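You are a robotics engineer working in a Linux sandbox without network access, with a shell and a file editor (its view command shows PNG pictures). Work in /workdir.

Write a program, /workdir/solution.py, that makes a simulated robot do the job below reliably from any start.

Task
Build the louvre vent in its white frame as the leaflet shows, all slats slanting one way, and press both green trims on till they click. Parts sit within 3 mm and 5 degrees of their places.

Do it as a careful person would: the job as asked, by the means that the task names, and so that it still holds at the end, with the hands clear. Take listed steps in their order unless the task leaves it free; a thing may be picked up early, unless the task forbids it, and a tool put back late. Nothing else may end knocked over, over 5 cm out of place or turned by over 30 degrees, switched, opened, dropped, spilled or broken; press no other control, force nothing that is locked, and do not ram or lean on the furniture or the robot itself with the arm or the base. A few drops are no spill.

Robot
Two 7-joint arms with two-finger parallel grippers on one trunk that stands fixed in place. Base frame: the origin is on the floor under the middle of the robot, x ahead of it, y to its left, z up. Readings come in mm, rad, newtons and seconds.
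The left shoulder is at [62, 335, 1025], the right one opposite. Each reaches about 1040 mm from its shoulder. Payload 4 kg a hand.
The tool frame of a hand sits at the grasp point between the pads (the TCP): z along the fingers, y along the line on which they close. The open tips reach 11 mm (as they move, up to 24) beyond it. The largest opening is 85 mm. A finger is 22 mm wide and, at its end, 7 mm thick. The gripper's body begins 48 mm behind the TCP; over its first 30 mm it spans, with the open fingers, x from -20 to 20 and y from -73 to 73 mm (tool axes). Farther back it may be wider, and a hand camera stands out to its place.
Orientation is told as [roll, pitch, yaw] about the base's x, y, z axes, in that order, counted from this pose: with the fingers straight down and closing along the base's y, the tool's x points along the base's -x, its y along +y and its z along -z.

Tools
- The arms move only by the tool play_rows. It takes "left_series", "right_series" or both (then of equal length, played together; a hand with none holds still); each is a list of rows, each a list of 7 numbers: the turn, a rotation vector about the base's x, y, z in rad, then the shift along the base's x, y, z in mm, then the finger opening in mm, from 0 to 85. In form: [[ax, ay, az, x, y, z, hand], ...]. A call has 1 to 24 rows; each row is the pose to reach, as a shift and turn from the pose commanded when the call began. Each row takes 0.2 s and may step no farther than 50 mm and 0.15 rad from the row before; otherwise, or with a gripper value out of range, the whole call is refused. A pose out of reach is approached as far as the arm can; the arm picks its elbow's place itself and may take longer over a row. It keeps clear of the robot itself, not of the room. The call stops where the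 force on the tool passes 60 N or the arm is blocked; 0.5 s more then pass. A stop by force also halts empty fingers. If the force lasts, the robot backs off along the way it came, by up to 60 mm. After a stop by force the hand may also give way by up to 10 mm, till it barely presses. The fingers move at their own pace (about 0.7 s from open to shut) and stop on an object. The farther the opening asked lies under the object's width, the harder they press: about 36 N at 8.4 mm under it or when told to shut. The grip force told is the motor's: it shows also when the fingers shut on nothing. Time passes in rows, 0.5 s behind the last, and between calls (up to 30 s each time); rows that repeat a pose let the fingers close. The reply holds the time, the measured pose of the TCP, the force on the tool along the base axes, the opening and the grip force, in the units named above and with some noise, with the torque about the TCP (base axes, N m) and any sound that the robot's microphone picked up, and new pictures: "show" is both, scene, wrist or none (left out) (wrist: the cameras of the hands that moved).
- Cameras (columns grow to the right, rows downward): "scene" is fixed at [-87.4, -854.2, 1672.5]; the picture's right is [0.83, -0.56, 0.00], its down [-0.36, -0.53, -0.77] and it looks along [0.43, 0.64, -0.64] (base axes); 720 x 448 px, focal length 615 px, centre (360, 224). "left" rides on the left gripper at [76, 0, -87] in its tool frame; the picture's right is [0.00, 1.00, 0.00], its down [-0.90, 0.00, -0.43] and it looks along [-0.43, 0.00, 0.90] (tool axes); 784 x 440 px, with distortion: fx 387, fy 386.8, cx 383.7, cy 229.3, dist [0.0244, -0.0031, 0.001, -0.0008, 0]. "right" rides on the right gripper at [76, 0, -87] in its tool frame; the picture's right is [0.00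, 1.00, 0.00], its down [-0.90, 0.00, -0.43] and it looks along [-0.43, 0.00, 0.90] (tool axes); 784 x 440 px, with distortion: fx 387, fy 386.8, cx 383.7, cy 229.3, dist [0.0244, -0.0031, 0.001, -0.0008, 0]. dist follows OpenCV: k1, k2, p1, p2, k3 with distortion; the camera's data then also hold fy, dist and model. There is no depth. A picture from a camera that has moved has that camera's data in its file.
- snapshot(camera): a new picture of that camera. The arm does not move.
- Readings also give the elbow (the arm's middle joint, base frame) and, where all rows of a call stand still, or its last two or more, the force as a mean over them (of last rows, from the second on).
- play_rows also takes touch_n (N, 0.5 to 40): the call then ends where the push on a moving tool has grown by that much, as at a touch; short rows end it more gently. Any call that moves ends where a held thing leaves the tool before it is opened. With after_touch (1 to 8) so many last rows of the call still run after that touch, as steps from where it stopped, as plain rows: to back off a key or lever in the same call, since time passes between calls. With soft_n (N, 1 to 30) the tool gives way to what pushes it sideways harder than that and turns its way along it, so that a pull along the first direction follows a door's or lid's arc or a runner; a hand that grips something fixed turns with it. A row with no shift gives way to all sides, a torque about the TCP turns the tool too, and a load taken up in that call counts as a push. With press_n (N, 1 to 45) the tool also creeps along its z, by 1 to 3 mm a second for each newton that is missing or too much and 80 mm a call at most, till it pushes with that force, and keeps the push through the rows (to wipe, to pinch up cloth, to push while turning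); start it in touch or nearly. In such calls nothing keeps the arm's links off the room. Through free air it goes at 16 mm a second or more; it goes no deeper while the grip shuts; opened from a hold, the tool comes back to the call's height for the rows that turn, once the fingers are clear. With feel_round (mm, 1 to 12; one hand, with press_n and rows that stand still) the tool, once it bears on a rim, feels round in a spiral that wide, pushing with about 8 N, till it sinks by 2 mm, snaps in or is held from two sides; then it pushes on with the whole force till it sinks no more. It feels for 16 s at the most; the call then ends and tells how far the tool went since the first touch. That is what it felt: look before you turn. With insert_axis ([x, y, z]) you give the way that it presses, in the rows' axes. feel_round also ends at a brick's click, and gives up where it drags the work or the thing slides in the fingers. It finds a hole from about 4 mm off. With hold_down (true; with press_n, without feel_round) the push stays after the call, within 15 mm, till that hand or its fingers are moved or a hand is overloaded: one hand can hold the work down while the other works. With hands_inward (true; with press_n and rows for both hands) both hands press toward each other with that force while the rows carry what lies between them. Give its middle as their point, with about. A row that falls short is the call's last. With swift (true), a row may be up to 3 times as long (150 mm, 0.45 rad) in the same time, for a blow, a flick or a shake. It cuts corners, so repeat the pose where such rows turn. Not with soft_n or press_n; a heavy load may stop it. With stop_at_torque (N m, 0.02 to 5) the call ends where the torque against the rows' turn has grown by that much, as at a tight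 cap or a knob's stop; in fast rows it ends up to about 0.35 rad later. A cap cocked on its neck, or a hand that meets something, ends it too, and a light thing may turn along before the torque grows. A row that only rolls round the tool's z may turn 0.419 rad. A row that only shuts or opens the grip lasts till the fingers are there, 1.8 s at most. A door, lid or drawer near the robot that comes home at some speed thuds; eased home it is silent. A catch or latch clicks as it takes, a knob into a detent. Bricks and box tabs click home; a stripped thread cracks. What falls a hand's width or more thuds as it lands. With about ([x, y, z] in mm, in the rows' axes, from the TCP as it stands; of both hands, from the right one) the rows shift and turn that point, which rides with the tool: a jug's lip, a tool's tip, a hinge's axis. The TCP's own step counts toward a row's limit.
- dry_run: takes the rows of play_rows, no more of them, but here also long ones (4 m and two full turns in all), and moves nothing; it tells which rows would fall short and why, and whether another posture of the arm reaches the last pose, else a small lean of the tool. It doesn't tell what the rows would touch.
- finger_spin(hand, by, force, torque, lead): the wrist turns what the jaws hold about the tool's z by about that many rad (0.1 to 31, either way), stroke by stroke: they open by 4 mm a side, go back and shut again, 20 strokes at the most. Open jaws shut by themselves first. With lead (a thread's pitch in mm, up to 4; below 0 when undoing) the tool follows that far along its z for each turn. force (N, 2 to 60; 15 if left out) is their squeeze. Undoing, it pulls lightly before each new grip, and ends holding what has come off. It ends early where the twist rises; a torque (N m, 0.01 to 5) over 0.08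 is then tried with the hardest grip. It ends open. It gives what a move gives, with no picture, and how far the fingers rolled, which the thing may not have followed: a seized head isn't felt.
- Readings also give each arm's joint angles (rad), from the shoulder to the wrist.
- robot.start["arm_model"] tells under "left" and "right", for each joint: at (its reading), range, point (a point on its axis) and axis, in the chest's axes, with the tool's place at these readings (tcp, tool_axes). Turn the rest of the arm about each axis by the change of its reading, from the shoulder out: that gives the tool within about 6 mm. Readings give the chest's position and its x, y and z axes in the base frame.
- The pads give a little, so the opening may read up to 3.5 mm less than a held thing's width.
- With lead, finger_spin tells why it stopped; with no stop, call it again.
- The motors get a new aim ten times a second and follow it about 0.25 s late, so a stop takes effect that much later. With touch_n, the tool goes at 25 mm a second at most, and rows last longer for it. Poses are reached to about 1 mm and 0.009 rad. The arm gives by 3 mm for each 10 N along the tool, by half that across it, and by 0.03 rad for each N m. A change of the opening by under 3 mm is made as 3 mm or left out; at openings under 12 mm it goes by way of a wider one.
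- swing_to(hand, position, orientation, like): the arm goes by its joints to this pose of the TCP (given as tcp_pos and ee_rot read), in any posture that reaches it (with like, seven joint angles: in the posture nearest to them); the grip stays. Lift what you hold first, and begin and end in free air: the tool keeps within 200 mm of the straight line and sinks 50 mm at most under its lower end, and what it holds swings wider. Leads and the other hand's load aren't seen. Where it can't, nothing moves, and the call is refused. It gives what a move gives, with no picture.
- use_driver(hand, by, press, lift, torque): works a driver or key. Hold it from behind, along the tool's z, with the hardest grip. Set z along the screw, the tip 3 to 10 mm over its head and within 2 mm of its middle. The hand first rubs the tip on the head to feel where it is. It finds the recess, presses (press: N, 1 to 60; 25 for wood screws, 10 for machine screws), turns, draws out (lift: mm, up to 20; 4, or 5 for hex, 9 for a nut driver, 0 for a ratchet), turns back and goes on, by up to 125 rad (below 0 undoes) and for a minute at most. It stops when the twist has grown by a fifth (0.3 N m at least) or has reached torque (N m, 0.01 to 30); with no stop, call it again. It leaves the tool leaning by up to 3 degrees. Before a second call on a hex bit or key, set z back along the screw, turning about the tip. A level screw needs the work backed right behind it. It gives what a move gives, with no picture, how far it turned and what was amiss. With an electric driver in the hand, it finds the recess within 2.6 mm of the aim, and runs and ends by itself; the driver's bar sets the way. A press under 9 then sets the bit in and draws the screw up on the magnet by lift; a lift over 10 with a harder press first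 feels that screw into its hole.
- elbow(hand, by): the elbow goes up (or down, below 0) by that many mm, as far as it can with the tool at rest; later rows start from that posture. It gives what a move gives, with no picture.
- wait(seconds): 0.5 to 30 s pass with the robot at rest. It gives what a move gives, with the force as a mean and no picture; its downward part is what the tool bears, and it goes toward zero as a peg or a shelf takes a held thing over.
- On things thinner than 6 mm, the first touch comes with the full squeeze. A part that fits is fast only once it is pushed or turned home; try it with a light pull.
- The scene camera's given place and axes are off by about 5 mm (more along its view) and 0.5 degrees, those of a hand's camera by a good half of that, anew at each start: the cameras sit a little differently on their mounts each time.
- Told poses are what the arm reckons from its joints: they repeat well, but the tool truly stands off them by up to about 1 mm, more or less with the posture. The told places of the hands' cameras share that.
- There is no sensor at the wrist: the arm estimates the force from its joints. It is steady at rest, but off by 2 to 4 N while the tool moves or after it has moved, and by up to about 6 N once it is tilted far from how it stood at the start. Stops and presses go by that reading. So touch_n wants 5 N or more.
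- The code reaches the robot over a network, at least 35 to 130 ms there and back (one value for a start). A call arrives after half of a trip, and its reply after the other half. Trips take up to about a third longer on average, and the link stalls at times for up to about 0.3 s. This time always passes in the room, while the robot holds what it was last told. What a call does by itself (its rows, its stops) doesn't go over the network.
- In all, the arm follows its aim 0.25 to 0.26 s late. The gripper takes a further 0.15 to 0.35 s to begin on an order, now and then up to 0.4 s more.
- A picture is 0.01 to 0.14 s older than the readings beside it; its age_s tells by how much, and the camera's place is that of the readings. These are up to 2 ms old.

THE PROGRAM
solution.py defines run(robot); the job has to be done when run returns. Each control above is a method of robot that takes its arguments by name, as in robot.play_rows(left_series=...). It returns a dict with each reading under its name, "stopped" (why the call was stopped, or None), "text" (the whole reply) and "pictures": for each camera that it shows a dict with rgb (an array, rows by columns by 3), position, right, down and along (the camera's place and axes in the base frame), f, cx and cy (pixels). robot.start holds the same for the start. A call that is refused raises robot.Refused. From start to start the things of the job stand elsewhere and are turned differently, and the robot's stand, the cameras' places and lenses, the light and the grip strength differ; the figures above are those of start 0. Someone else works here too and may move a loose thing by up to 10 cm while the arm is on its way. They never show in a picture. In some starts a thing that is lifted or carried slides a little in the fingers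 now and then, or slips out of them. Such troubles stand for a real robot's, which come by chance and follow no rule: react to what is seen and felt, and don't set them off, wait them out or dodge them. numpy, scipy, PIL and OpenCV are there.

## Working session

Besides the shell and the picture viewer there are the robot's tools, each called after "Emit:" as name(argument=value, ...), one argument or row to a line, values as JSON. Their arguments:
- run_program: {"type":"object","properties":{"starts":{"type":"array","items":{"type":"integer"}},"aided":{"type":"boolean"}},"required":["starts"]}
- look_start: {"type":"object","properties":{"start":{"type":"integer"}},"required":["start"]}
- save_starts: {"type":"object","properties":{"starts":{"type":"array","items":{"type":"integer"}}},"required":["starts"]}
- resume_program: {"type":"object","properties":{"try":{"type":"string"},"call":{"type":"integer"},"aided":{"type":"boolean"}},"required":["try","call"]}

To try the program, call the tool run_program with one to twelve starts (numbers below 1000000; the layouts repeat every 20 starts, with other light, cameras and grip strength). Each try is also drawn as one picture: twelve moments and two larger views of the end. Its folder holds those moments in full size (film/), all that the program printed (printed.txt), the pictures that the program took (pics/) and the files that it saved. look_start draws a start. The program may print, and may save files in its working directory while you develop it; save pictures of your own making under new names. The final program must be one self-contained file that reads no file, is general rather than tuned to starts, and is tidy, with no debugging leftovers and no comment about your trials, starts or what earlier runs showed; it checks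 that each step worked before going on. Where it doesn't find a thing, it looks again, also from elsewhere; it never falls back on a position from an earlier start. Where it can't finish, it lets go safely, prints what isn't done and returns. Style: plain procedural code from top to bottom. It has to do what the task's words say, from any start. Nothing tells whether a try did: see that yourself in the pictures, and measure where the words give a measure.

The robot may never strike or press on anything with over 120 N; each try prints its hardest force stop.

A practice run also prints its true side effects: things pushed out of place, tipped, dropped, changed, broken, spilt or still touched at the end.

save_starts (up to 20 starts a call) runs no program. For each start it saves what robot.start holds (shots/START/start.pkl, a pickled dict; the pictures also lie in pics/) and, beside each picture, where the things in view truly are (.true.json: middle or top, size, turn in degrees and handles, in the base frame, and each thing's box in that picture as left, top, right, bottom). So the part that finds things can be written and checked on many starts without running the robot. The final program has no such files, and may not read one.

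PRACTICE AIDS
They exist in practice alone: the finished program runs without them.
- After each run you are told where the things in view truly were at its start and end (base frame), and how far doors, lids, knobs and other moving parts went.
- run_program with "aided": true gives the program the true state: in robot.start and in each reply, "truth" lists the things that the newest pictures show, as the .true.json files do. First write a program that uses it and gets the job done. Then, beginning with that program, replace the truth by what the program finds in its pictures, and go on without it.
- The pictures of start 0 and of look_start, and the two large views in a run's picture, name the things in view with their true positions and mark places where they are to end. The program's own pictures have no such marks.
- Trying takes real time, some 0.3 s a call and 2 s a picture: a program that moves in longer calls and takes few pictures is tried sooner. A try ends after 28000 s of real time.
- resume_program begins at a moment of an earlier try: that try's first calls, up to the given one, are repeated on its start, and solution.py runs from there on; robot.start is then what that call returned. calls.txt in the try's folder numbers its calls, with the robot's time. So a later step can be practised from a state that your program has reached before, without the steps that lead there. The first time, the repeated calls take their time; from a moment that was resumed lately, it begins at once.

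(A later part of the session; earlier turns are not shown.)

Emit:
run_program(
  starts=[60,61,62,63,64,65,66,67,68,69,70,71],
)

```text
start 60: the program ran to its end; ended at 665 s after 343 calls; force stops 0; side effects: none; picture: runs/037_start60/film.png
truly, at the start (base frame, mm): insect screen middle [484.0, 321.0, 749.0], turned 13.0 degrees; slat holder middle [345.0, 2.0, 762.0], turned -86.0 degrees; slat holder middle [421.0, 49.0, 762.0], turned -94.0 degrees; louvre slat middle [399.0, -282.0, 769.0], turned 0.0 degrees; louvre slat middle [433.0, -282.0, 769.0], turned 0.0 degrees; louvre slat middle [467.0, -282.0, 769.0], turned 0.0 degrees; louvre slat middle [501.0, -282.0, 769.0], turned 0.0 degrees; louvre slat middle [535.0, -282.0, 769.0], turned 0.0 degrees; louvre slat middle [569.0, -282.0, 769.0], turned 0.0 degrees; louvre slat middle [603.0, -282.0, 769.0], turned 0.0 degrees; louvre slat middle [637.0, -282.0, 769.0], turned 0.0 degrees; cover trim middle [518.0, 222.0, 746.0], turned 0.0 degrees; cover trim middle [493.0, -177.0, 746.0], turned 0.0 degrees; louvre frame middle [558.0, 20.0, 775.0], turned -90.0 degrees
truly, at the end (base frame, mm): insect screen middle [558.0, 19.0, 752.0], turned 90.0 degrees; slat holder middle [503.0, 21.0, 765.0], turned -90.0 degrees; slat holder middle [614.0, 21.0, 765.0], turned -90.0 degrees; louvre slat middle [559.0, 132.0, 782.0], turned 90.0 degrees; louvre slat middle [559.0, 100.0, 782.0], turned 90.0 degrees; louvre slat middle [559.0, 68.0, 782.0], turned 90.0 degrees; louvre slat middle [559.0, 36.0, 782.0], turned 90.0 degrees; louvre slat middle [558.0, 4.0, 782.0], turned 90.0 degrees; louvre slat middle [559.0, -28.0, 782.0], turned 90.0 degrees; louvre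 slat middle [559.0, -60.0, 782.0], turned 90.0 degrees; louvre slat middle [559.0, -92.0, 782.0], turned 90.0 degrees; cover trim middle [613.0, 20.0, 809.0], turned 90.0 degrees; cover trim middle [504.0, 20.0, 809.0], turned 90.0 degrees
The vent is built.

start 61: the program ran to its end; ended at 659 s after 341 calls; force stops 0; side effects: none; picture: runs/037_start61/film.png
truly, at the start (base frame, mm): insect screen middle [630.0, 431.0, 749.0], turned 10.0 degrees; slat holder middle [483.0, 116.0, 762.0], turned -91.0 degrees; slat holder middle [395.0, 111.0, 762.0], turned 102.0 degrees; louvre slat middle [449.0, -182.0, 769.0], turned 0.0 degrees; louvre slat middle [483.0, -182.0, 769.0], turned 0.0 degrees; louvre slat middle [517.0, -182.0, 769.0], turned 0.0 degrees; louvre slat middle [551.0, -182.0, 769.0], turned 0.0 degrees; louvre slat middle [585.0, -182.0, 769.0], turned 0.0 degrees; louvre slat middle [619.0, -182.0, 769.0], turned 0.0 degrees; louvre slat middle [653.0, -182.0, 769.0], turned 0.0 degrees; louvre slat middle [687.0, -182.0, 769.0], turned 0.0 degrees; cover trim middle [546.0, 320.0, 746.0], turned -3.0 degrees; cover trim middle [561.0, -76.0, 746.0], turned -2.0 degrees; louvre frame middle [608.0, 120.0, 775.0], turned -90.0 degrees; louvre leaflet middle [875.0, 89.0, 873.0], turned -95.0 degrees
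truly, at the end (base frame, mm): insect screen middle [608.0, 120.0, 752.0], turned 90.0 degrees; slat holder middle [664.0, 121.0, 765.0], turned -90.0 degrees; slat holder middle [554.0, 121.0, 765.0], turned -90.0 degrees; louvre slat middle [609.0, 232.0, 782.0], turned 90.0 degrees; louvre slat middle [609.0, 200.0, 782.0], turned 90.0 degrees; louvre slat middle [609.0, 168.0, 782.0], turned 90.0 degrees; louvre slat middle [609.0, 136.0, 782.0], turned 90.0 degrees; louvre slat middle [609.0, 104.0, 782.0], turned 90.0 degrees; louvre slat middle [609.0, 72.0, 782.0], turned 90.0 degrees; louvre slat middle [610.0, 40.0, 782.0], turned 90.0 degrees; louvre slat middle [609.0, 8.0, 782.0], turned 90.0 degrees; cover trim middle [554.0, 120.0, 809.0], turned 90.0 degrees; cover trim middle [663.0, 120.0, 809.0], turned 90.0 degrees; louvre frame middle [608.0, 120.0, 775.0], turned -90.0 degrees
The vent is built.

start 62: the program ran to its end; ended at 677 s after 344 calls; force stops 0; side effects: none; picture: runs/037_start62/film.png
truly, at the start (base frame, mm): insect screen middle [531.0, 285.0, 749.0], turned -3.0 degrees; slat holder middle [436.0, -53.0, 762.0], turned -82.0 degrees; slat holder middle [374.0, -37.0, 762.0], turned -93.0 degrees; louvre slat middle [399.0, -332.0, 769.0], turned 0.0 degrees; louvre slat middle [433.0, -332.0, 769.0], turned 0.0 degrees; louvre slat middle [467.0, -332.0, 769.0], turned 0.0 degrees; louvre slat middle [501.0, -332.0, 769.0], turned 0.0 degrees; louvre slat middle [535.0, -332.0, 769.0], turned 0.0 degrees; louvre slat middle [569.0, -332.0, 769.0], turned 0.0 degrees; louvre slat middle [603.0, -332.0, 769.0], turned 0.0 degrees; louvre slat middle [637.0, -332.0, 769.0], turned 0.0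 degrees; cover trim middle [550.0, 167.0, 746.0], turned 1.0 degrees; cover trim middle [491.0, -229.0, 746.0], turned 3.0 degrees; louvre frame middle [558.0, -30.0, 775.0], turned -90.0 degrees; louvre leaflet middle [844.0, 74.0, 873.0], turned -97.0 degrees
truly, at the end (base frame, mm): insect screen middle [559.0, -30.0, 752.0], turned -90.0 degrees; slat holder middle [613.0, -29.0, 765.0], turned -90.0 degrees; slat holder middle [504.0, -29.0, 765.0], turned -90.0 degrees; louvre slat middle [559.0, 83.0, 782.0], turned 90.0 degrees; louvre slat middle [559.0, 51.0, 782.0], turned 90.0 degrees; louvre slat middle [559.0, 19.0, 782.0], turned 90.0 degrees; louvre slat middle [559.0, -13.0, 782.0], turned 90.0 degrees; louvre slat middle [559.0, -45.0, 782.0], turned 90.0 degrees; louvre slat middle [558.0, -77.0, 782.0], turned 90.0 degrees; louvre slat middle [559.0, -109.0, 782.0], turned 90.0 degrees; louvre slat middle [558.0, -141.0, 782.0], turned 90.0 degrees; cover trim middle [613.0, -29.0, 809.0], turned 90.0 degrees; cover trim middle [504.0, -29.0, 809.0], turned 90.0 degrees; louvre frame middle [559.0, -29.0, 775.0], turned -90.0 degrees
The vent is built.

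start 63: the program ran to its end; ended at 1017 s after 438 calls; force stops 0; side effects: none; picture: runs/037_start63/film.png
truly, at the start (base frame, mm): insect screen middle [665.0, 374.0, 749.0], turned -167.0 degrees; slat holder middle [490.0, 86.0, 762.0], turned -94.0 degrees; slat holder middle [412.0, 90.0, 762.0], turned 88.0 degrees; louvre slat middle [449.0, -232.0, 769.0], turned 0.0 degrees; louvre slat middle [483.0, -232.0, 769.0], turned 0.0 degrees; louvre slat middle [517.0, -232.0, 769.0], turned 0.0 degrees; louvre slat middle [551.0, -232.0, 769.0], turned 0.0 degrees; louvre slat middle [585.0, -232.0, 769.0], turned 0.0 degrees; louvre slat middle [619.0, -232.0, 769.0], turned 0.0 degrees; louvre slat middle [653.0, -232.0, 769.0], turned 0.0 degrees; louvre slat middle [687.0, -232.0, 769.0], turned 0.0 degrees; cover trim middle [531.0, 263.0, 746.0], turned 2.0 degrees; cover trim middle [564.0, -140.0, 746.0], turned 1.0 degrees; louvre frame middle [608.0, 70.0, 775.0], turned -90.0 degrees
truly, at the end (base frame, mm): insect screen middle [608.0, 70.0, 752.0], turned -90.0 degrees; slat holder middle [664.0, 70.0, 765.0], turned -90.0 degrees; slat holder middle [553.0, 71.0, 765.0], turned -90.0 degrees; louvre slat middle [608.0, 182.0, 782.0], turned 90.0 degrees; louvre slat middle [608.0, 150.0, 782.0], turned 90.0 degrees; louvre slat middle [609.0, 118.0, 782.0], turned 90.0 degrees; louvre slat middle [609.0, 86.0, 782.0], turned 90.0 degrees; louvre slat middle [608.0, -42.0, 782.0], turned -90.0 degrees; louvre slat middle [609.0, 54.0, 782.0], turned 90.0 degrees; louvre slat middle [608.0, 22.0, 782.0], turned 90.0 degrees; louvre slat middle [609.0, -10.0, 782.0], turned 90.0 degrees; cover trim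 middle [663.0, 70.0, 809.0], turned 90.0 degrees; cover trim middle [554.0, 70.0, 809.0], turned 90.0 degrees; louvre frame middle [608.0, 70.0, 775.0], turned -90.0 degrees
The vent is built.

start 64: the program ran to its end; ended at 735 s after 364 calls; force stops 0; side effects: none; picture: runs/037_start64/film.png
truly, at the start (base frame, mm): insect screen middle [481.0, 339.0, 749.0], turned -173.0 degrees; slat holder middle [426.0, 25.0, 762.0], turned -92.0 degrees; slat holder middle [361.0, -6.0, 762.0], turned 91.0 degrees; louvre slat middle [399.0, -282.0, 769.0], turned 0.0 degrees; louvre slat middle [433.0, -282.0, 769.0], turned 0.0 degrees; louvre slat middle [467.0, -282.0, 769.0], turned 0.0 degrees; louvre slat middle [501.0, -282.0, 769.0], turned 0.0 degrees; louvre slat middle [535.0, -282.0, 769.0], turned 0.0 degrees; louvre slat middle [569.0, -282.0, 769.0], turned 0.0 degrees; louvre slat middle [603.0, -282.0, 769.0], turned 0.0 degrees; louvre slat middle [637.0, -282.0, 769.0], turned 0.0 degrees; cover trim middle [480.0, 221.0, 746.0], turned 6.0 degrees; cover trim middle [491.0, -193.0, 746.0], turned -1.0 degrees; louvre frame middle [558.0, 20.0, 775.0], turned -90.0 degrees; louvre leaflet middle [822.0, 0.0, 873.0], turned -82.0 degrees
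truly, at the end (base frame, mm): insect screen middle [558.0, 19.0, 752.0], turned -90.0 degrees; slat holder middle [614.0, 21.0, 765.0], turned -90.0 degrees; slat holder middle [504.0, 21.0, 765.0], turned -90.0 degrees; louvre slat middle [558.0, 132.0, 782.0], turned 90.0 degrees; louvre slat middle [559.0, 100.0, 782.0], turned 90.0 degrees; louvre slat middle [558.0, 68.0, 782.0], turned 90.0 degrees; louvre slat middle [558.0, 36.0, 782.0], turned 90.0 degrees; louvre slat middle [558.0, 4.0, 782.0], turned 90.0 degrees; louvre slat middle [559.0, -28.0, 782.0], turned 90.0 degrees; louvre slat middle [558.0, -60.0, 782.0], turned 90.0 degrees; louvre slat middle [559.0, -92.0, 782.0], turned 90.0 degrees; cover trim middle [613.0, 20.0, 809.0], turned 90.0 degrees; cover trim middle [504.0, 20.0, 809.0], turned 90.0 degrees
The vent is built.

start 65: the program ran to its end; ended at 727 s after 362 calls; force stops 0; side effects: none; picture: runs/037_start65/film.png
truly, at the start (base frame, mm): insect screen middle [474.0, 424.0, 749.0], turned 12.0 degrees; slat holder middle [395.0, 135.0, 762.0], turned 90.0 degrees; slat holder middle [428.0, 107.0, 762.0], turned -89.0 degrees; louvre slat middle [399.0, -182.0, 769.0], turned 0.0 degrees; louvre slat middle [433.0, -182.0, 769.0], turned 0.0 degrees; louvre slat middle [467.0, -182.0, 769.0], turned 0.0 degrees; louvre slat middle [501.0, -182.0, 769.0], turned 0.0 degrees; louvre slat middle [535.0, -182.0, 769.0], turned 0.0 degrees; louvre slat middle [569.0, -182.0, 769.0], turned 0.0 degrees; louvre slat middle [603.0, -182.0, 769.0], turned 0.0 degrees; louvre slat middle [637.0, -182.0, 769.0], turned 0.0 degrees; cover trim middle [521.0, 311.0, 746.0], turned -2.0 degrees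; cover trim middle [493.0, -90.0, 746.0], turned 1.0 degrees; louvre frame middle [558.0, 120.0, 775.0], turned -90.0 degrees; louvre leaflet middle [850.0, 156.0, 873.0], turned -82.0 degrees
truly, at the end (base frame, mm): insect screen middle [559.0, 119.0, 752.0], turned 90.0 degrees; slat holder middle [504.0, 120.0, 765.0], turned -90.0 degrees; slat holder middle [614.0, 120.0, 765.0], turned -90.0 degrees; louvre slat middle [559.0, 231.0, 782.0], turned 90.0 degrees; louvre slat middle [560.0, 199.0, 782.0], turned 90.0 degrees; louvre slat middle [559.0, 167.0, 782.0], turned 90.0 degrees; louvre slat middle [560.0, 135.0, 782.0], turned 90.0 degrees; louvre slat middle [560.0, 103.0, 782.0], turned 90.0 degrees; louvre slat middle [559.0, 71.0, 782.0], turned 90.0 degrees; louvre slat middle [560.0, 39.0, 782.0], turned 90.0 degrees; louvre slat middle [560.0, 7.0, 782.0], turned 90.0 degrees; cover trim middle [613.0, 120.0, 809.0], turned 90.0 degrees; cover trim middle [504.0, 119.0, 809.0], turned 90.0 degrees; louvre frame middle [559.0, 119.0, 775.0], turned -90.0 degrees
The vent is built.

start 66: the program ran to its end; ended at 671 s after 351 calls; force stops 0; side effects: none; picture: runs/037_start66/film.png
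truly, at the start (base frame, mm): insect screen middle [520.0, 294.0, 749.0], turned 0.0 degrees; slat holder middle [288.0, -52.0, 762.0], turned -96.0 degrees; slat holder middle [358.0, 7.0, 762.0], turned -97.0 degrees; louvre slat middle [349.0, -332.0, 769.0], turned 0.0 degrees; louvre slat middle [383.0, -332.0, 769.0], turned 0.0 degrees; louvre slat middle [417.0, -332.0, 769.0], turned 0.0 degrees; louvre slat middle [451.0, -332.0, 769.0], turned 0.0 degrees; louvre slat middle [485.0, -332.0, 769.0], turned 0.0 degrees; louvre slat middle [519.0, -332.0, 769.0], turned 0.0 degrees; louvre slat middle [553.0, -332.0, 769.0], turned 0.0 degrees; louvre slat middle [587.0, -332.0, 769.0], turned 0.0 degrees; cover trim middle [500.0, 184.0, 746.0], turned 3.0 degrees; cover trim middle [440.0, -230.0, 746.0], turned -1.0 degrees; louvre frame middle [508.0, -30.0, 775.0], turned -90.0 degrees
truly, at the end (base frame, mm): insect screen middle [508.0, -31.0, 752.0], turned -90.0 degrees; slat holder middle [453.0, -29.0, 765.0], turned -90.0 degrees; slat holder middle [563.0, -30.0, 765.0], turned -90.0 degrees; louvre slat middle [510.0, 82.0, 782.0], turned 90.0 degrees; louvre slat middle [509.0, 50.0, 782.0], turned 90.0 degrees; louvre slat middle [509.0, 18.0, 782.0], turned 90.0 degrees; louvre slat middle [509.0, -14.0, 782.0], turned 90.0 degrees; louvre slat middle [509.0, -46.0, 782.0], turned 90.0 degrees; louvre slat middle [509.0, -78.0, 782.0], turned 90.0 degrees; louvre slat middle [509.0, -110.0, 782.0], turned 90.0 degrees; louvre slat middle [509.0, -142.0, 782.0], turned 90.0 degrees; cover trim middle [563.0, -30.0, 809.0], turned -90.0 degrees; cover trim middle [454.0, -30.0, 809.0], turned 90.0 degrees; louvre leaflet middle [762.0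, -128.0, 873.0], turned -95.0 degrees; louvre frame middle [508.0, -30.0, 775.0], turned -90.0 degrees
The vent is built.

start 67: the program ran to its end; ended at 783 s after 386 calls; force stops 0; side effects: none; picture: runs/037_start67/film.png
truly, at the start (base frame, mm): insect screen middle [610.0, 326.0, 749.0], turned -1.0 degrees; slat holder middle [428.0, 55.0, 762.0], turned -92.0 degrees; slat holder middle [482.0, -5.0, 762.0], turned -91.0 degrees; louvre slat middle [449.0, -282.0, 769.0], turned 0.0 degrees; louvre slat middle [483.0, -282.0, 769.0], turned 0.0 degrees; louvre slat middle [517.0, -282.0, 769.0], turned 0.0 degrees; louvre slat middle [551.0, -282.0, 769.0], turned 0.0 degrees; louvre slat middle [585.0, -282.0, 769.0], turned 0.0 degrees; louvre slat middle [619.0, -282.0, 769.0], turned 0.0 degrees; louvre slat middle [653.0, -282.0, 769.0], turned 0.0 degrees; louvre slat middle [687.0, -282.0, 769.0], turned 0.0 degrees; cover trim middle [552.0, 240.0, 746.0], turned 1.0 degrees; cover trim middle [521.0, -187.0, 746.0], turned 1.0 degrees; louvre frame middle [608.0, 20.0, 775.0], turned -90.0 degrees; louvre leaflet middle [891.0, -10.0, 873.0], turned -100.0 degrees
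truly, at the end (base frame, mm): insect screen middle [609.0, 19.0, 752.0], turned 90.0 degrees; slat holder middle [664.0, 20.0, 765.0], turned -90.0 degrees; louvre slat middle [609.0, 131.0, 782.0], turned 90.0 degrees; louvre slat middle [609.0, 99.0, 782.0], turned 90.0 degrees; louvre slat middle [609.0, 67.0, 782.0], turned 90.0 degrees; louvre slat middle [610.0, 35.0, 782.0], turned 90.0 degrees; louvre slat middle [608.0, 3.0, 782.0], turned 90.0 degrees; louvre slat middle [609.0, -29.0, 782.0], turned 90.0 degrees; louvre slat middle [609.0, -61.0, 782.0], turned 90.0 degrees; louvre slat middle [608.0, -93.0, 782.0], turned 90.0 degrees; cover trim middle [663.0, 19.0, 809.0], turned 90.0 degrees; cover trim middle [554.0, 19.0, 809.0], turned 90.0 degrees
The vent is built.

start 68: the program ran to its end; ended at 692 s after 347 calls; force stops 0; side effects: none; picture: runs/037_start68/film.png
truly, at the start (base frame, mm): insect screen middle [424.0, 282.0, 749.0], turned -6.0 degrees; slat holder middle [289.0, -59.0, 762.0], turned 101.0 degrees; slat holder middle [362.0, -25.0, 762.0], turned 89.0 degrees; louvre slat middle [349.0, -332.0, 769.0], turned 0.0 degrees; louvre slat middle [383.0, -332.0, 769.0], turned 0.0 degrees; louvre slat middle [417.0, -332.0, 769.0], turned 0.0 degrees; louvre slat middle [451.0, -332.0, 769.0], turned 0.0 degrees; louvre slat middle [485.0, -332.0, 769.0], turned 0.0 degrees; louvre slat middle [519.0, -332.0, 769.0], turned 0.0 degrees; louvre slat middle [553.0, -332.0, 769.0], turned 0.0 degrees; louvre slat middle [587.0, -332.0, 769.0], turned 0.0 degrees; cover trim middle [447.0, 185.0, 746.0], turned -2.0 degrees; cover trim middle [575.0, -230.0, 746.0], turned 2.0 degrees;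 louvre frame middle [508.0, -30.0, 775.0], turned -90.0 degrees; louvre leaflet middle [761.0, 55.0, 873.0], turned -96.0 degrees
truly, at the end (base frame, mm): insect screen middle [509.0, -31.0, 752.0], turned -90.0 degrees; slat holder middle [454.0, -30.0, 765.0], turned -90.0 degrees; slat holder middle [563.0, -30.0, 765.0], turned -90.0 degrees; louvre slat middle [508.0, 81.0, 782.0], turned 90.0 degrees; louvre slat middle [508.0, 49.0, 782.0], turned 90.0 degrees; louvre slat middle [508.0, 17.0, 782.0], turned 90.0 degrees; louvre slat middle [508.0, -15.0, 782.0], turned 90.0 degrees; louvre slat middle [508.0, -47.0, 782.0], turned 90.0 degrees; louvre slat middle [508.0, -79.0, 782.0], turned 90.0 degrees; louvre slat middle [508.0, -111.0, 782.0], turned 90.0 degrees; louvre slat middle [509.0, -143.0, 782.0], turned 90.0 degrees; cover trim middle [454.0, -30.0, 809.0], turned -90.0 degrees; cover trim middle [563.0, -30.0, 809.0], turned -90.0 degrees; louvre frame middle [508.0, -30.0, 775.0], turned -90.0 degrees
The vent is built.

start 69: the program ran to its end; ended at 818 s after 400 calls; force stops 0; side effects: none; picture: runs/037_start69/film.png
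truly, at the start (base frame, mm): insect screen middle [551.0, 267.0, 749.0], turned -10.0 degrees; slat holder middle [330.0, -40.0, 762.0], turned 94.0 degrees; slat holder middle [385.0, -41.0, 762.0], turned -87.0 degrees; louvre slat middle [349.0, -332.0, 769.0], turned 0.0 degrees; louvre slat middle [383.0, -332.0, 769.0], turned 0.0 degrees; louvre slat middle [417.0, -332.0, 769.0], turned 0.0 degrees; louvre slat middle [451.0, -332.0, 769.0], turned 0.0 degrees; louvre slat middle [485.0, -332.0, 769.0], turned 0.0 degrees; louvre slat middle [519.0, -332.0, 769.0], turned 0.0 degrees; louvre slat middle [553.0, -332.0, 769.0], turned 0.0 degrees; louvre slat middle [587.0, -332.0, 769.0], turned 0.0 degrees; cover trim middle [468.0, 172.0, 746.0], turned 0.0 degrees; cover trim middle [432.0, -241.0, 746.0], turned -1.0 degrees; louvre frame middle [508.0, -30.0, 775.0], turned -90.0 degrees; louvre leaflet middle [745.0, -63.0, 873.0], turned -90.0 degrees
truly, at the end (base frame, mm): insect screen middle [509.0, -30.0, 752.0], turned -90.0 degrees; slat holder middle [455.0, -29.0, 765.0], turned -90.0 degrees; slat holder middle [564.0, -29.0, 765.0], turned -90.0 degrees; louvre slat middle [509.0, 82.0, 782.0], turned 90.0 degrees; louvre slat middle [508.0, 50.0, 782.0], turned 90.0 degrees; louvre slat middle [509.0, 18.0, 782.0], turned 90.0 degrees; louvre slat middle [509.0, -14.0, 782.0], turned 90.0 degrees; louvre slat middle [509.0, -46.0, 782.0], turned 90.0 degrees; louvre slat middle [509.0, -78.0, 782.0], turned 90.0 degrees; louvre slat middle [508.0, -110.0, 782.0], turned 90.0 degrees; louvre slat middle [508.0, -142.0, 782.0], turned 90.0 degrees; cover trim middle [563.0, -30.0, 809.0], turned 90.0 degrees; cover trim middle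 [454.0, -30.0, 809.0], turned 90.0 degrees; louvre leaflet middle [745.0, -63.0, 873.0], turned -90.0 degrees; louvre frame middle [509.0, -30.0, 775.0], turned -90.0 degrees
The vent is built.

start 70: the program ran to its end; ended at 658 s after 343 calls; force stops 0; side effects: none; picture: runs/037_start70/film.png
truly, at the start (base frame, mm): insect screen middle [544.0, 292.0, 749.0], turned 8.0 degrees; slat holder middle [403.0, -27.0, 762.0], turned -90.0 degrees; slat holder middle [443.0, -34.0, 762.0], turned -91.0 degrees; louvre slat middle [399.0, -332.0, 769.0], turned 0.0 degrees; louvre slat middle [433.0, -332.0, 769.0], turned 0.0 degrees; louvre slat middle [467.0, -332.0, 769.0], turned 0.0 degrees; louvre slat middle [501.0, -332.0, 769.0], turned 0.0 degrees; louvre slat middle [535.0, -332.0, 769.0], turned 0.0 degrees; louvre slat middle [569.0, -332.0, 769.0], turned 0.0 degrees; louvre slat middle [603.0, -332.0, 769.0], turned 0.0 degrees; louvre slat middle [637.0, -332.0, 769.0], turned 0.0 degrees; cover trim middle [530.0, 200.0, 746.0], turned 0.0 degrees; cover trim middle [488.0, -240.0, 746.0], turned 0.0 degrees; louvre frame middle [558.0, -30.0, 775.0], turned -90.0 degrees; louvre leaflet middle [798.0, -93.0, 873.0], turned -90.0 degrees
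truly, at the end (base frame, mm): insect screen middle [558.0, -30.0, 752.0], turned -90.0 degrees; slat holder middle [503.0, -29.0, 765.0], turned -90.0 degrees; slat holder middle [614.0, -29.0, 765.0], turned -90.0 degrees; louvre slat middle [558.0, 82.0, 782.0], turned 90.0 degrees; louvre slat middle [559.0, 50.0, 782.0], turned 90.0 degrees; louvre slat middle [558.0, 18.0, 782.0], turned 90.0 degrees; louvre slat middle [558.0, -14.0, 782.0], turned 90.0 degrees; louvre slat middle [559.0, -46.0, 782.0], turned 90.0 degrees; louvre slat middle [559.0, -78.0, 782.0], turned 90.0 degrees; louvre slat middle [558.0, -110.0, 782.0], turned 90.0 degrees; louvre slat middle [559.0, -142.0, 782.0], turned 90.0 degrees; cover trim middle [613.0, -30.0, 809.0], turned 90.0 degrees; cover trim middle [504.0, -30.0, 809.0], turned -90.0 degrees; louvre frame middle [558.0, -30.0, 775.0], turned -90.0 degrees; louvre leaflet middle [798.0, -93.0, 873.0], turned -90.0 degrees
The vent is built.

start 71: the program ran to its end; ended at 695 s after 348 calls; force stops 0; side effects: none; picture: runs/037_start71/film.png
truly, at the start (base frame, mm): insect screen middle [498.0, 333.0, 749.0], turned -8.0 degrees; slat holder middle [405.0, 41.0, 762.0], turned -97.0 degrees; slat holder middle [484.0, 28.0, 762.0], turned -82.0 degrees; louvre slat middle [449.0, -282.0, 769.0], turned 0.0 degrees; louvre slat middle [483.0, -282.0, 769.0], turned 0.0 degrees; louvre slat middle [517.0, -282.0, 769.0], turned 0.0 degrees; louvre slat middle [551.0, -282.0, 769.0], turned 0.0 degrees; louvre slat middle [585.0, -282.0, 769.0], turned 0.0 degrees; louvre slat middle [619.0, -282.0, 769.0], turned 0.0 degrees; louvre slat middle [653.0, -282.0, 769.0], turned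 0.0 degrees; louvre slat middle [687.0, -282.0, 769.0], turned 0.0 degrees; cover trim middle [541.0, 225.0, 746.0], turned -1.0 degrees; cover trim middle [541.0, -170.0, 746.0], turned -1.0 degrees; louvre frame middle [608.0, 20.0, 775.0], turned -90.0 degrees
truly, at the end (base frame, mm): insect screen middle [608.0, 20.0, 752.0], turned 90.0 degrees; slat holder middle [553.0, 20.0, 765.0], turned -90.0 degrees; slat holder middle [664.0, 21.0, 765.0], turned -90.0 degrees; louvre slat middle [608.0, 132.0, 782.0], turned 90.0 degrees; louvre slat middle [609.0, 100.0, 782.0], turned 90.0 degrees; louvre slat middle [608.0, 68.0, 782.0], turned 90.0 degrees; louvre slat middle [609.0, 36.0, 782.0], turned 90.0 degrees; louvre slat middle [609.0, 4.0, 782.0], turned 90.0 degrees; louvre slat middle [609.0, -28.0, 782.0], turned 90.0 degrees; louvre slat middle [609.0, -60.0, 782.0], turned 90.0 degrees; louvre slat middle [608.0, -92.0, 782.0], turned 90.0 degrees; cover trim middle [554.0, 20.0, 809.0], turned 90.0 degrees; cover trim middle [663.0, 21.0, 809.0], turned 90.0 degrees
The vent is built.
```

View /workdir/runs/037_start67/film.png

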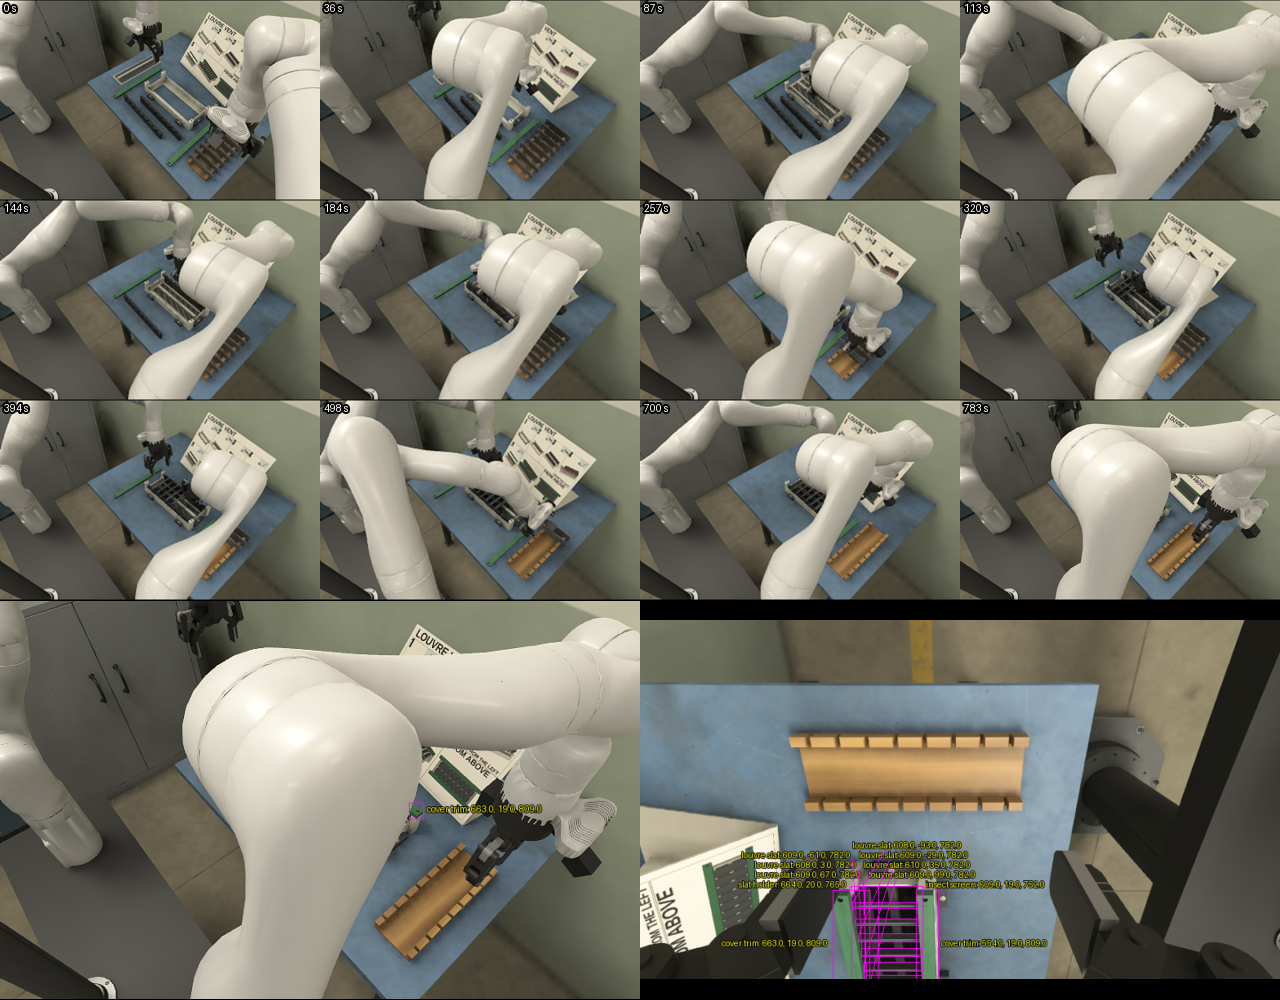

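```bash
cd /workdir && ls runs/037_start67 runs/037_start67/film | head -40; for s in $(seq 60 71); do echo $s $(ls runs/037_start$s/pics/*.png | wc -l) $(awk '{print $4}' runs/037_start$s/calls.txt | sort | uniq -c | tr '\n' ' '); done
```

```text
runs/037_start67:
calls.txt
film
film.png
pics
printed.txt
solution.py

runs/037_start67/film:
00_0s.png
01_36s.png
02_87s.png
03_113s.png
04_144s.png
05_184s.png
06_257s.png
07_320s.png
08_394s.png
09_498s.png
10_700s.png
11_783s.png
60 116 341 play_rows 2 swing_to
61 116 339 play_rows 2 swing_to
62 116 342 play_rows 2 swing_to
63 142 435 play_rows 3 swing_to
64 123 362 play_rows 2 swing_to
65 123 360 play_rows 2 swing_to
66 118 349 play_rows 2 swing_to
67 130 383 play_rows 3 swing_to
68 116 345 play_rows 2 swing_to
69 133 398 play_rows 2 swing_to
70 116 341 play_rows 2 swing_to
71 118 346 play_rows 2 swing_to
```

```bash
cd /workdir && cmp solution.py final_036.py && echo same && for s in 63 64 65 66 67 69 71; do echo "== $s"; ls runs/037_start$s | head; cat runs/037_start$s/printed.txt | head -20; wc -l runs/037_start$s/calls.txt; done; head -30 runs/037_start63/calls.txt
```

```text
same
== 63
calls.txt
film
film.png
pics
printed.txt
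solution.py
The vent is built.
438 runs/037_start63/calls.txt
== 64
calls.txt
film
film.png
pics
printed.txt
solution.py
The vent is built.
364 runs/037_start64/calls.txt
== 65
calls.txt
film
film.png
pics
printed.txt
solution.py
The vent is built.
362 runs/037_start65/calls.txt
== 66
calls.txt
film
film.png
pics
printed.txt
solution.py
The vent is built.
351 runs/037_start66/calls.txt
== 67
calls.txt
film
film.png
pics
printed.txt
solution.py
The vent is built.
386 runs/037_start67/calls.txt
== 69
calls.txt
film
film.png
pics
printed.txt
solution.py
The vent is built.
400 runs/037_start69/calls.txt
== 71
calls.txt
film
film.png
pics
printed.txt
solution.py
The vent is built.
348 runs/037_start71/calls.txt
1 12.3 s swing_to
2 24.5 s swing_to
3 25.3 s play_rows
4 26.3 s play_rows
5 29.8 s play_rows
6 30.5 s play_rows
7 32.7 s play_rows
8 35.4 s play_rows
9 36.2 s play_rows
10 39.0 s play_rows
11 56.7 s play_rows
12 57.4 s play_rows
13 58.2 s play_rows
14 59.6 s play_rows
15 61.2 s play_rows
16 62.0 s play_rows
17 63.9 s play_rows
18 64.6 s play_rows
19 66.5 s play_rows
20 69.3 s play_rows
21 73.3 s play_rows
22 74.0 s play_rows
23 76.8 s play_rows
24 77.5 s play_rows
25 78.3 s play_rows
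26 81.7 s play_rows
27 87.0 s play_rows
28 89.4 s play_rows
29 90.2 s play_rows
30 91.0 s play_rows
```

```bash
cd /workdir && ls runs/037_start60/pics | head -30; ls runs/037_start60/pics | wc -l; ls dev; ls src
```

```text
000_left.json
000_left.png
000_right.json
000_right.png
000_scene.json
000_scene.png
005_left.json
005_left.png
006_right.json
006_right.png
009_left.json
009_left.png
013_right.json
013_right.png
018_left.json
018_left.png
021_left.json
021_left.png
024_left.json
024_left.png
032_left.json
032_left.png
033_right.json
033_right.png
038_left.json
038_left.png
039_right.json
039_right.png
043_left.json
043_left.png
232
ba.pkl
ba.py
base.py
build.sh
crop.py
debug.py
ed.py
ev
final.sh
found.pkl
lg
mont.py
off.py
pv.py
res.py
res2.py
t1.py
t_find.py
t_held.py
t_lean.py
t_lost.py
t_plain.py
t_plan.py
t_rib.py
t_st.py
t_wipe.py
tools.py
vis.py
x.py
x_drops.py
x_inj.py
x_res.py
x_survey.py
x_wig.py
a_geo.py
b_vis.py
c_mot.py
d_find.py
d_lost.py
e_job.py
```

```bash
cd /workdir && cat dev/mont.py; for s in 60 63 64 65 66 67 69 71; do echo "== $s"; ls runs/037_start$s/pics | grep png | sed 's/\.png//; s/_left/L/; s/_right/R/; s/_scene/S/' | tr '\n' ' '; echo; done; grep -n "^def " solution.py | wc -l; sed -n '/^def run/,$p' solution.py
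```

```text
import sys, pickle, cv2, numpy as np
def load(f):
    if f.endswith('.pkl'): return pickle.load(open(f,'rb'))['pic']['rgb'][:,:,::-1]
    return cv2.imread(f)
if __name__=='__main__':
    out=sys.argv[1]; cols=int(sys.argv[2]); sc=float(sys.argv[3]); flip=int(sys.argv[4]); fs=sys.argv[5:]
    ims=[load(f) for f in fs]
    if flip&1: ims=[i[::-1,::-1] for i in ims]
    if flip&2: ims=[(255*(i/255.)**0.55).astype(np.uint8) for i in ims]
    ims=[cv2.resize(np.ascontiguousarray(i),None,fx=sc,fy=sc,interpolation=cv2.INTER_CUBIC if sc>1 else cv2.INTER_AREA) for i in ims]
    H=max(i.shape[0] for i in ims); W=max(i.shape[1] for i in ims)
    ims=[cv2.copyMakeBorder(i,0,H-i.shape[0],0,W-i.shape[1],0) for i in ims]
    for i,f in zip(ims,fs): cv2.putText(i,f.split('/')[-1],(5,15),0,0.5,(0,255,255),1)
    while len(ims)%cols: ims.append(ims[0]*0)
    cv2.imwrite(out,np.vstack([np.hstack(ims[i:i+cols]) for i in range(0,len(ims),cols)]))
== 60
000L 000R 000S 005L 006R 009L 013R 018L 021L 024L 032L 033R 038L 039R 043L 044R 049L 053L 055L 063L 064R 070L 071R 074L 075R 082L 085L 088L 097L 098R 103L 104R 107L 108R 114R 118R 120R 127R 128L 132L 135L 140R 143R 145R 153R 154L 157L 160L 165R 168R 170R 177R 178L 181L 185L 189R 192R 194R 201R 202L 206L 209L 213R 217R 219R 225R 226L 230L 233L 237R 241R 243R 249R 250L 254L 257L 261R 264R 266R 273R 274L 277L 281L 285R 288R 290R 297R 298L 301L 304L 308L 310L 312L 315L 317L 319L 321L 323L 326L 329L 331L 338L 339R 343L 344R 347L 348R 358R 361R 363R 369R 370L 375R 376L 379R 380L 
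== 63
000L 000R 000S 005L 006R 009L 013R 018L 021L 024L 032L 033R 038L 039R 043L 044R 049L 053L 055L 063L 064R 070L 071R 074L 076R 082L 085L 088L 099L 101L 103L 105L 110L 113L 115L 126L 127R 131L 132R 136L 137R 141R 145R 147R 154R 155L 158L 161L 166R 169R 171R 178R 179L 182L 185L 190R 193R 195R 202R 203L 206L 209L 213R 217R 219R 226R 227L 230L 233L 237R 241R 243R 253R 255R 257R 259R 263R 266R 268R 274R 275L 279L 282L 286R 290R 292R 298R 299L 302L 305L 310R 313R 315R 321R 322L 326L 329L 342R 344R 346R 349R 359R 361R 363R 365R 370L 373L 376L 382L 383R 386R 388R 397R 398L 401L 404L 409L 411L 413L 415L 418L 420L 422L 424L 427L 430L 432L 438L 439R 443L 444R 448L 449R 458R 461R 463R 469R 470L 474R 476L 479R 480L 
== 64
000L 000R 000S 004L 005R 008L 012R 018L 021L 024L 032L 033R 039L 040R 044L 045R 050L 054L 056L 066R 068R 071R 073R 077L 080L 083L 090L 091R 096L 097R 100L 101R 107L 111L 113L 123L 124R 129L 130R 134L 135R 139R 142R 145R 152R 153L 156L 159L 164R 167R 169R 176R 177L 180L 184L 188R 191R 193R 200R 201L 205L 208L 212R 215R 217R 224R 225L 229L 232L 236R 239R 241R 248R 249L 252L 255L 260R 263R 265R 271R 272L 276L 279L 283R 286R 288R 295R 296L 299L 302L 306R 310R 312R 318R 319L 322L 325L 330L 332L 334L 336L 338L 340L 342L 344L 347L 351L 353L 359L 360R 364L 365R 368L 370R 379R 382R 384R 391R 392L 396R 397L 400R 401L 
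== 65
000L 000R 000S 005L 006R 009L 013R 018L 021L 024L 032L 033R 039L 040R 044L 045R 050L 054L 056L 064L 065R 071L 072R 075L 076R 083L 086L 089L 099L 100R 105L 106R 110L 111R 115R 119R 121R 128R 129L 133L 136L 141R 144R 146R 153R 154L 157L 161L 165R 168R 171R 179R 180L 183L 186L 191R 194R 196R 203R 204L 207L 210L 215R 218R 220R 227R 228L 231L 234L 238R 242R 244R 250R 251L 255L 258L 262R 265R 267R 274R 275L 278L 281L 286R 289R 291R 298R 299L 302L 305L 309L 311L 313L 315L 318L 320L 322L 324L 327L 330L 332L 340L 342L 344L 346L 349L 352L 354L 360L 361R 365L 366R 370L 371R 379L 382L 384L 391L 392R 396L 397R 400L 401R 
== 66
000L 000R 000S 004L 005R 008L 012R 018L 021L 024L 032L 033R 038L 039R 043L 044R 053R 057R 059R 069R 070L 076R 077L 080R 081L 086R 090R 092R 101R 102L 107R 108L 112R 113L 119R 121R 123R 126R 129R 136R 137L 141L 144L 149R 152R 154R 161R 162L 165L 169L 173R 176R 179R 186R 187L 190L 193L 198R 201R 203R 210R 211L 214L 218L 222R 225R 227R 234R 235L 238L 241L 246R 249R 251R 258R 259L 262L 265L 270R 273R 275R 281R 282L 286L 289L 293R 296R 298R 305R 306L 309L 312L 317L 319L 321L 323L 325L 327L 329L 331L 334L 337L 339L 346L 347R 351L 352R 355L 356R 367R 370R 372R 379R 380L 384R 385L 388R 389L 
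== 67
000L 000R 000S 005L 006R 009L 013R 018L 021L 024L 032L 033R 039L 040R 044L 045R 050L 054L 056L 064L 065R 071L 072R 075L 076R 081L 085L 087L 097L 098R 103L 104R 107L 109R 113R 117R 119R 126R 127L 131L 134L 139R 142R 144R 151R 152L 156L 159L 164R 167R 169R 176R 177L 180L 184L 188R 191R 193R 200R 201L 205L 208L 212R 216R 218R 224R 225L 229L 232L 236R 240R 242R 248R 249L 253L 256L 260R 263R 265R 273R 275R 277R 279R 285R 288R 290R 299R 301R 303R 305R 309R 312R 314R 320R 321L 325L 328L 332R 335R 337R 344R 345L 348L 351L 355L 357L 359L 361L 363L 366L 368L 370L 373L 376L 378L 384L 385R 390L 391R 394L 395R 404R 407R 409R 416R 417L 421R 422L 425R 426L 
== 69
000L 000R 000S 005L 006R 009L 013R 018L 021L 024L 032L 033R 038L 039R 043L 044R 051R 055R 057R 065R 066L 072R 073L 076R 077L 084R 087R 089R 100R 101L 106R 107L 111R 112L 116R 120R 122R 129R 130L 134L 137L 141R 145R 147R 154R 155L 158L 161R 162L 167R 168L 174R 175L 180L 192R 194R 197R 199R 205R 208R 210R 217R 218L 221L 224L 229R 232R 234R 241R 242L 245L 248L 252R 256R 258R 264R 265L 269L 272L 276R 279R 281R 288R 289L 292L 295L 299R 303R 305R 311R 312L 315L 318L 323R 326R 328R 334R 335L 339L 342L 346R 349R 351R 357R 359L 362L 365L 369L 371L 373L 375L 377L 379L 381L 383L 387L 390L 392L 398L 399R 403L 404R 408L 409R 418R 421R 423R 430R 431L 435R 436L 439R 440L 
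== 71
000L 000R 000S 005L 006R 009L 013R 018L 021L 024L 032L 033R 039L 040R 044L 045R 051R 054R 057R 064R 066L 072R 073L 079R 080L 083R 084L 089L 093L 095L 104L 105R 110L 111R 115L 116R 120R 124R 126R 133R 134L 138L 141L 145R 149R 151R 158R 159L 162L 166L 170R 173R 176R 182R 184L 187L 190L 195R 198R 200R 207R 208L 211L 214L 219R 222R 224R 231R 232L 235L 238L 242R 246R 248R 254R 255L 259L 262L 266R 269R 271R 278R 279L 282L 285L 290R 293R 295R 301R 302L 306L 309L 313L 315L 317L 319L 321L 323L 325L 328L 332R 335R 337R 344R 345L 349R 350L 353R 354L 365L 368L 370L 376L 377R 382L 383R 386L 387R 
129
def run(robot):
    bot.update(robot=robot, read=dict(robot.start), grip={hand: 85 for hand in OTHER},
               mount={hand: MOUNT for hand in OTHER}, aim={}, clicks=0)
    to_do, overviews = STEPS, find_frame()
    if "frame" in placed:
        survey(overviews)
        to_do = build()
    for hand in OTHER:
        rest(hand)
    print("Not done: " + ", ".join(to_do) if to_do else "The vent is built.")
```

```bash
cd /workdir && P=runs/037_start63/pics; python3 dev/mont.py /tmp/m63a.png 4 0.5 1 $P/082_left.png $P/085_left.png $P/088_left.png $P/099_left.png $P/101_left.png $P/103_left.png $P/105_left.png $P/110_left.png $P/113_left.png $P/115_left.png $P/126_left.png $P/127_right.png $P/237_right.png $P/241_right.png $P/243_right.png $P/253_right.png $P/255_right.png $P/257_right.png $P/259_right.png $P/263_right.png; python3 dev/mont.py /tmp/m63b.png 4 0.5 1 $P/310_right.png $P/313_right.png $P/315_right.png $P/321_right.png $P/322_left.png $P/326_left.png $P/329_left.png $P/342_right.png $P/344_right.png $P/346_right.png $P/349_right.png $P/359_right.png $P/361_right.png $P/363_right.png $P/365_right.png $P/370_left.png $P/373_left.png $P/376_left.png $P/382_left.png $P/386_right.png
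```

```text
(no output)
```

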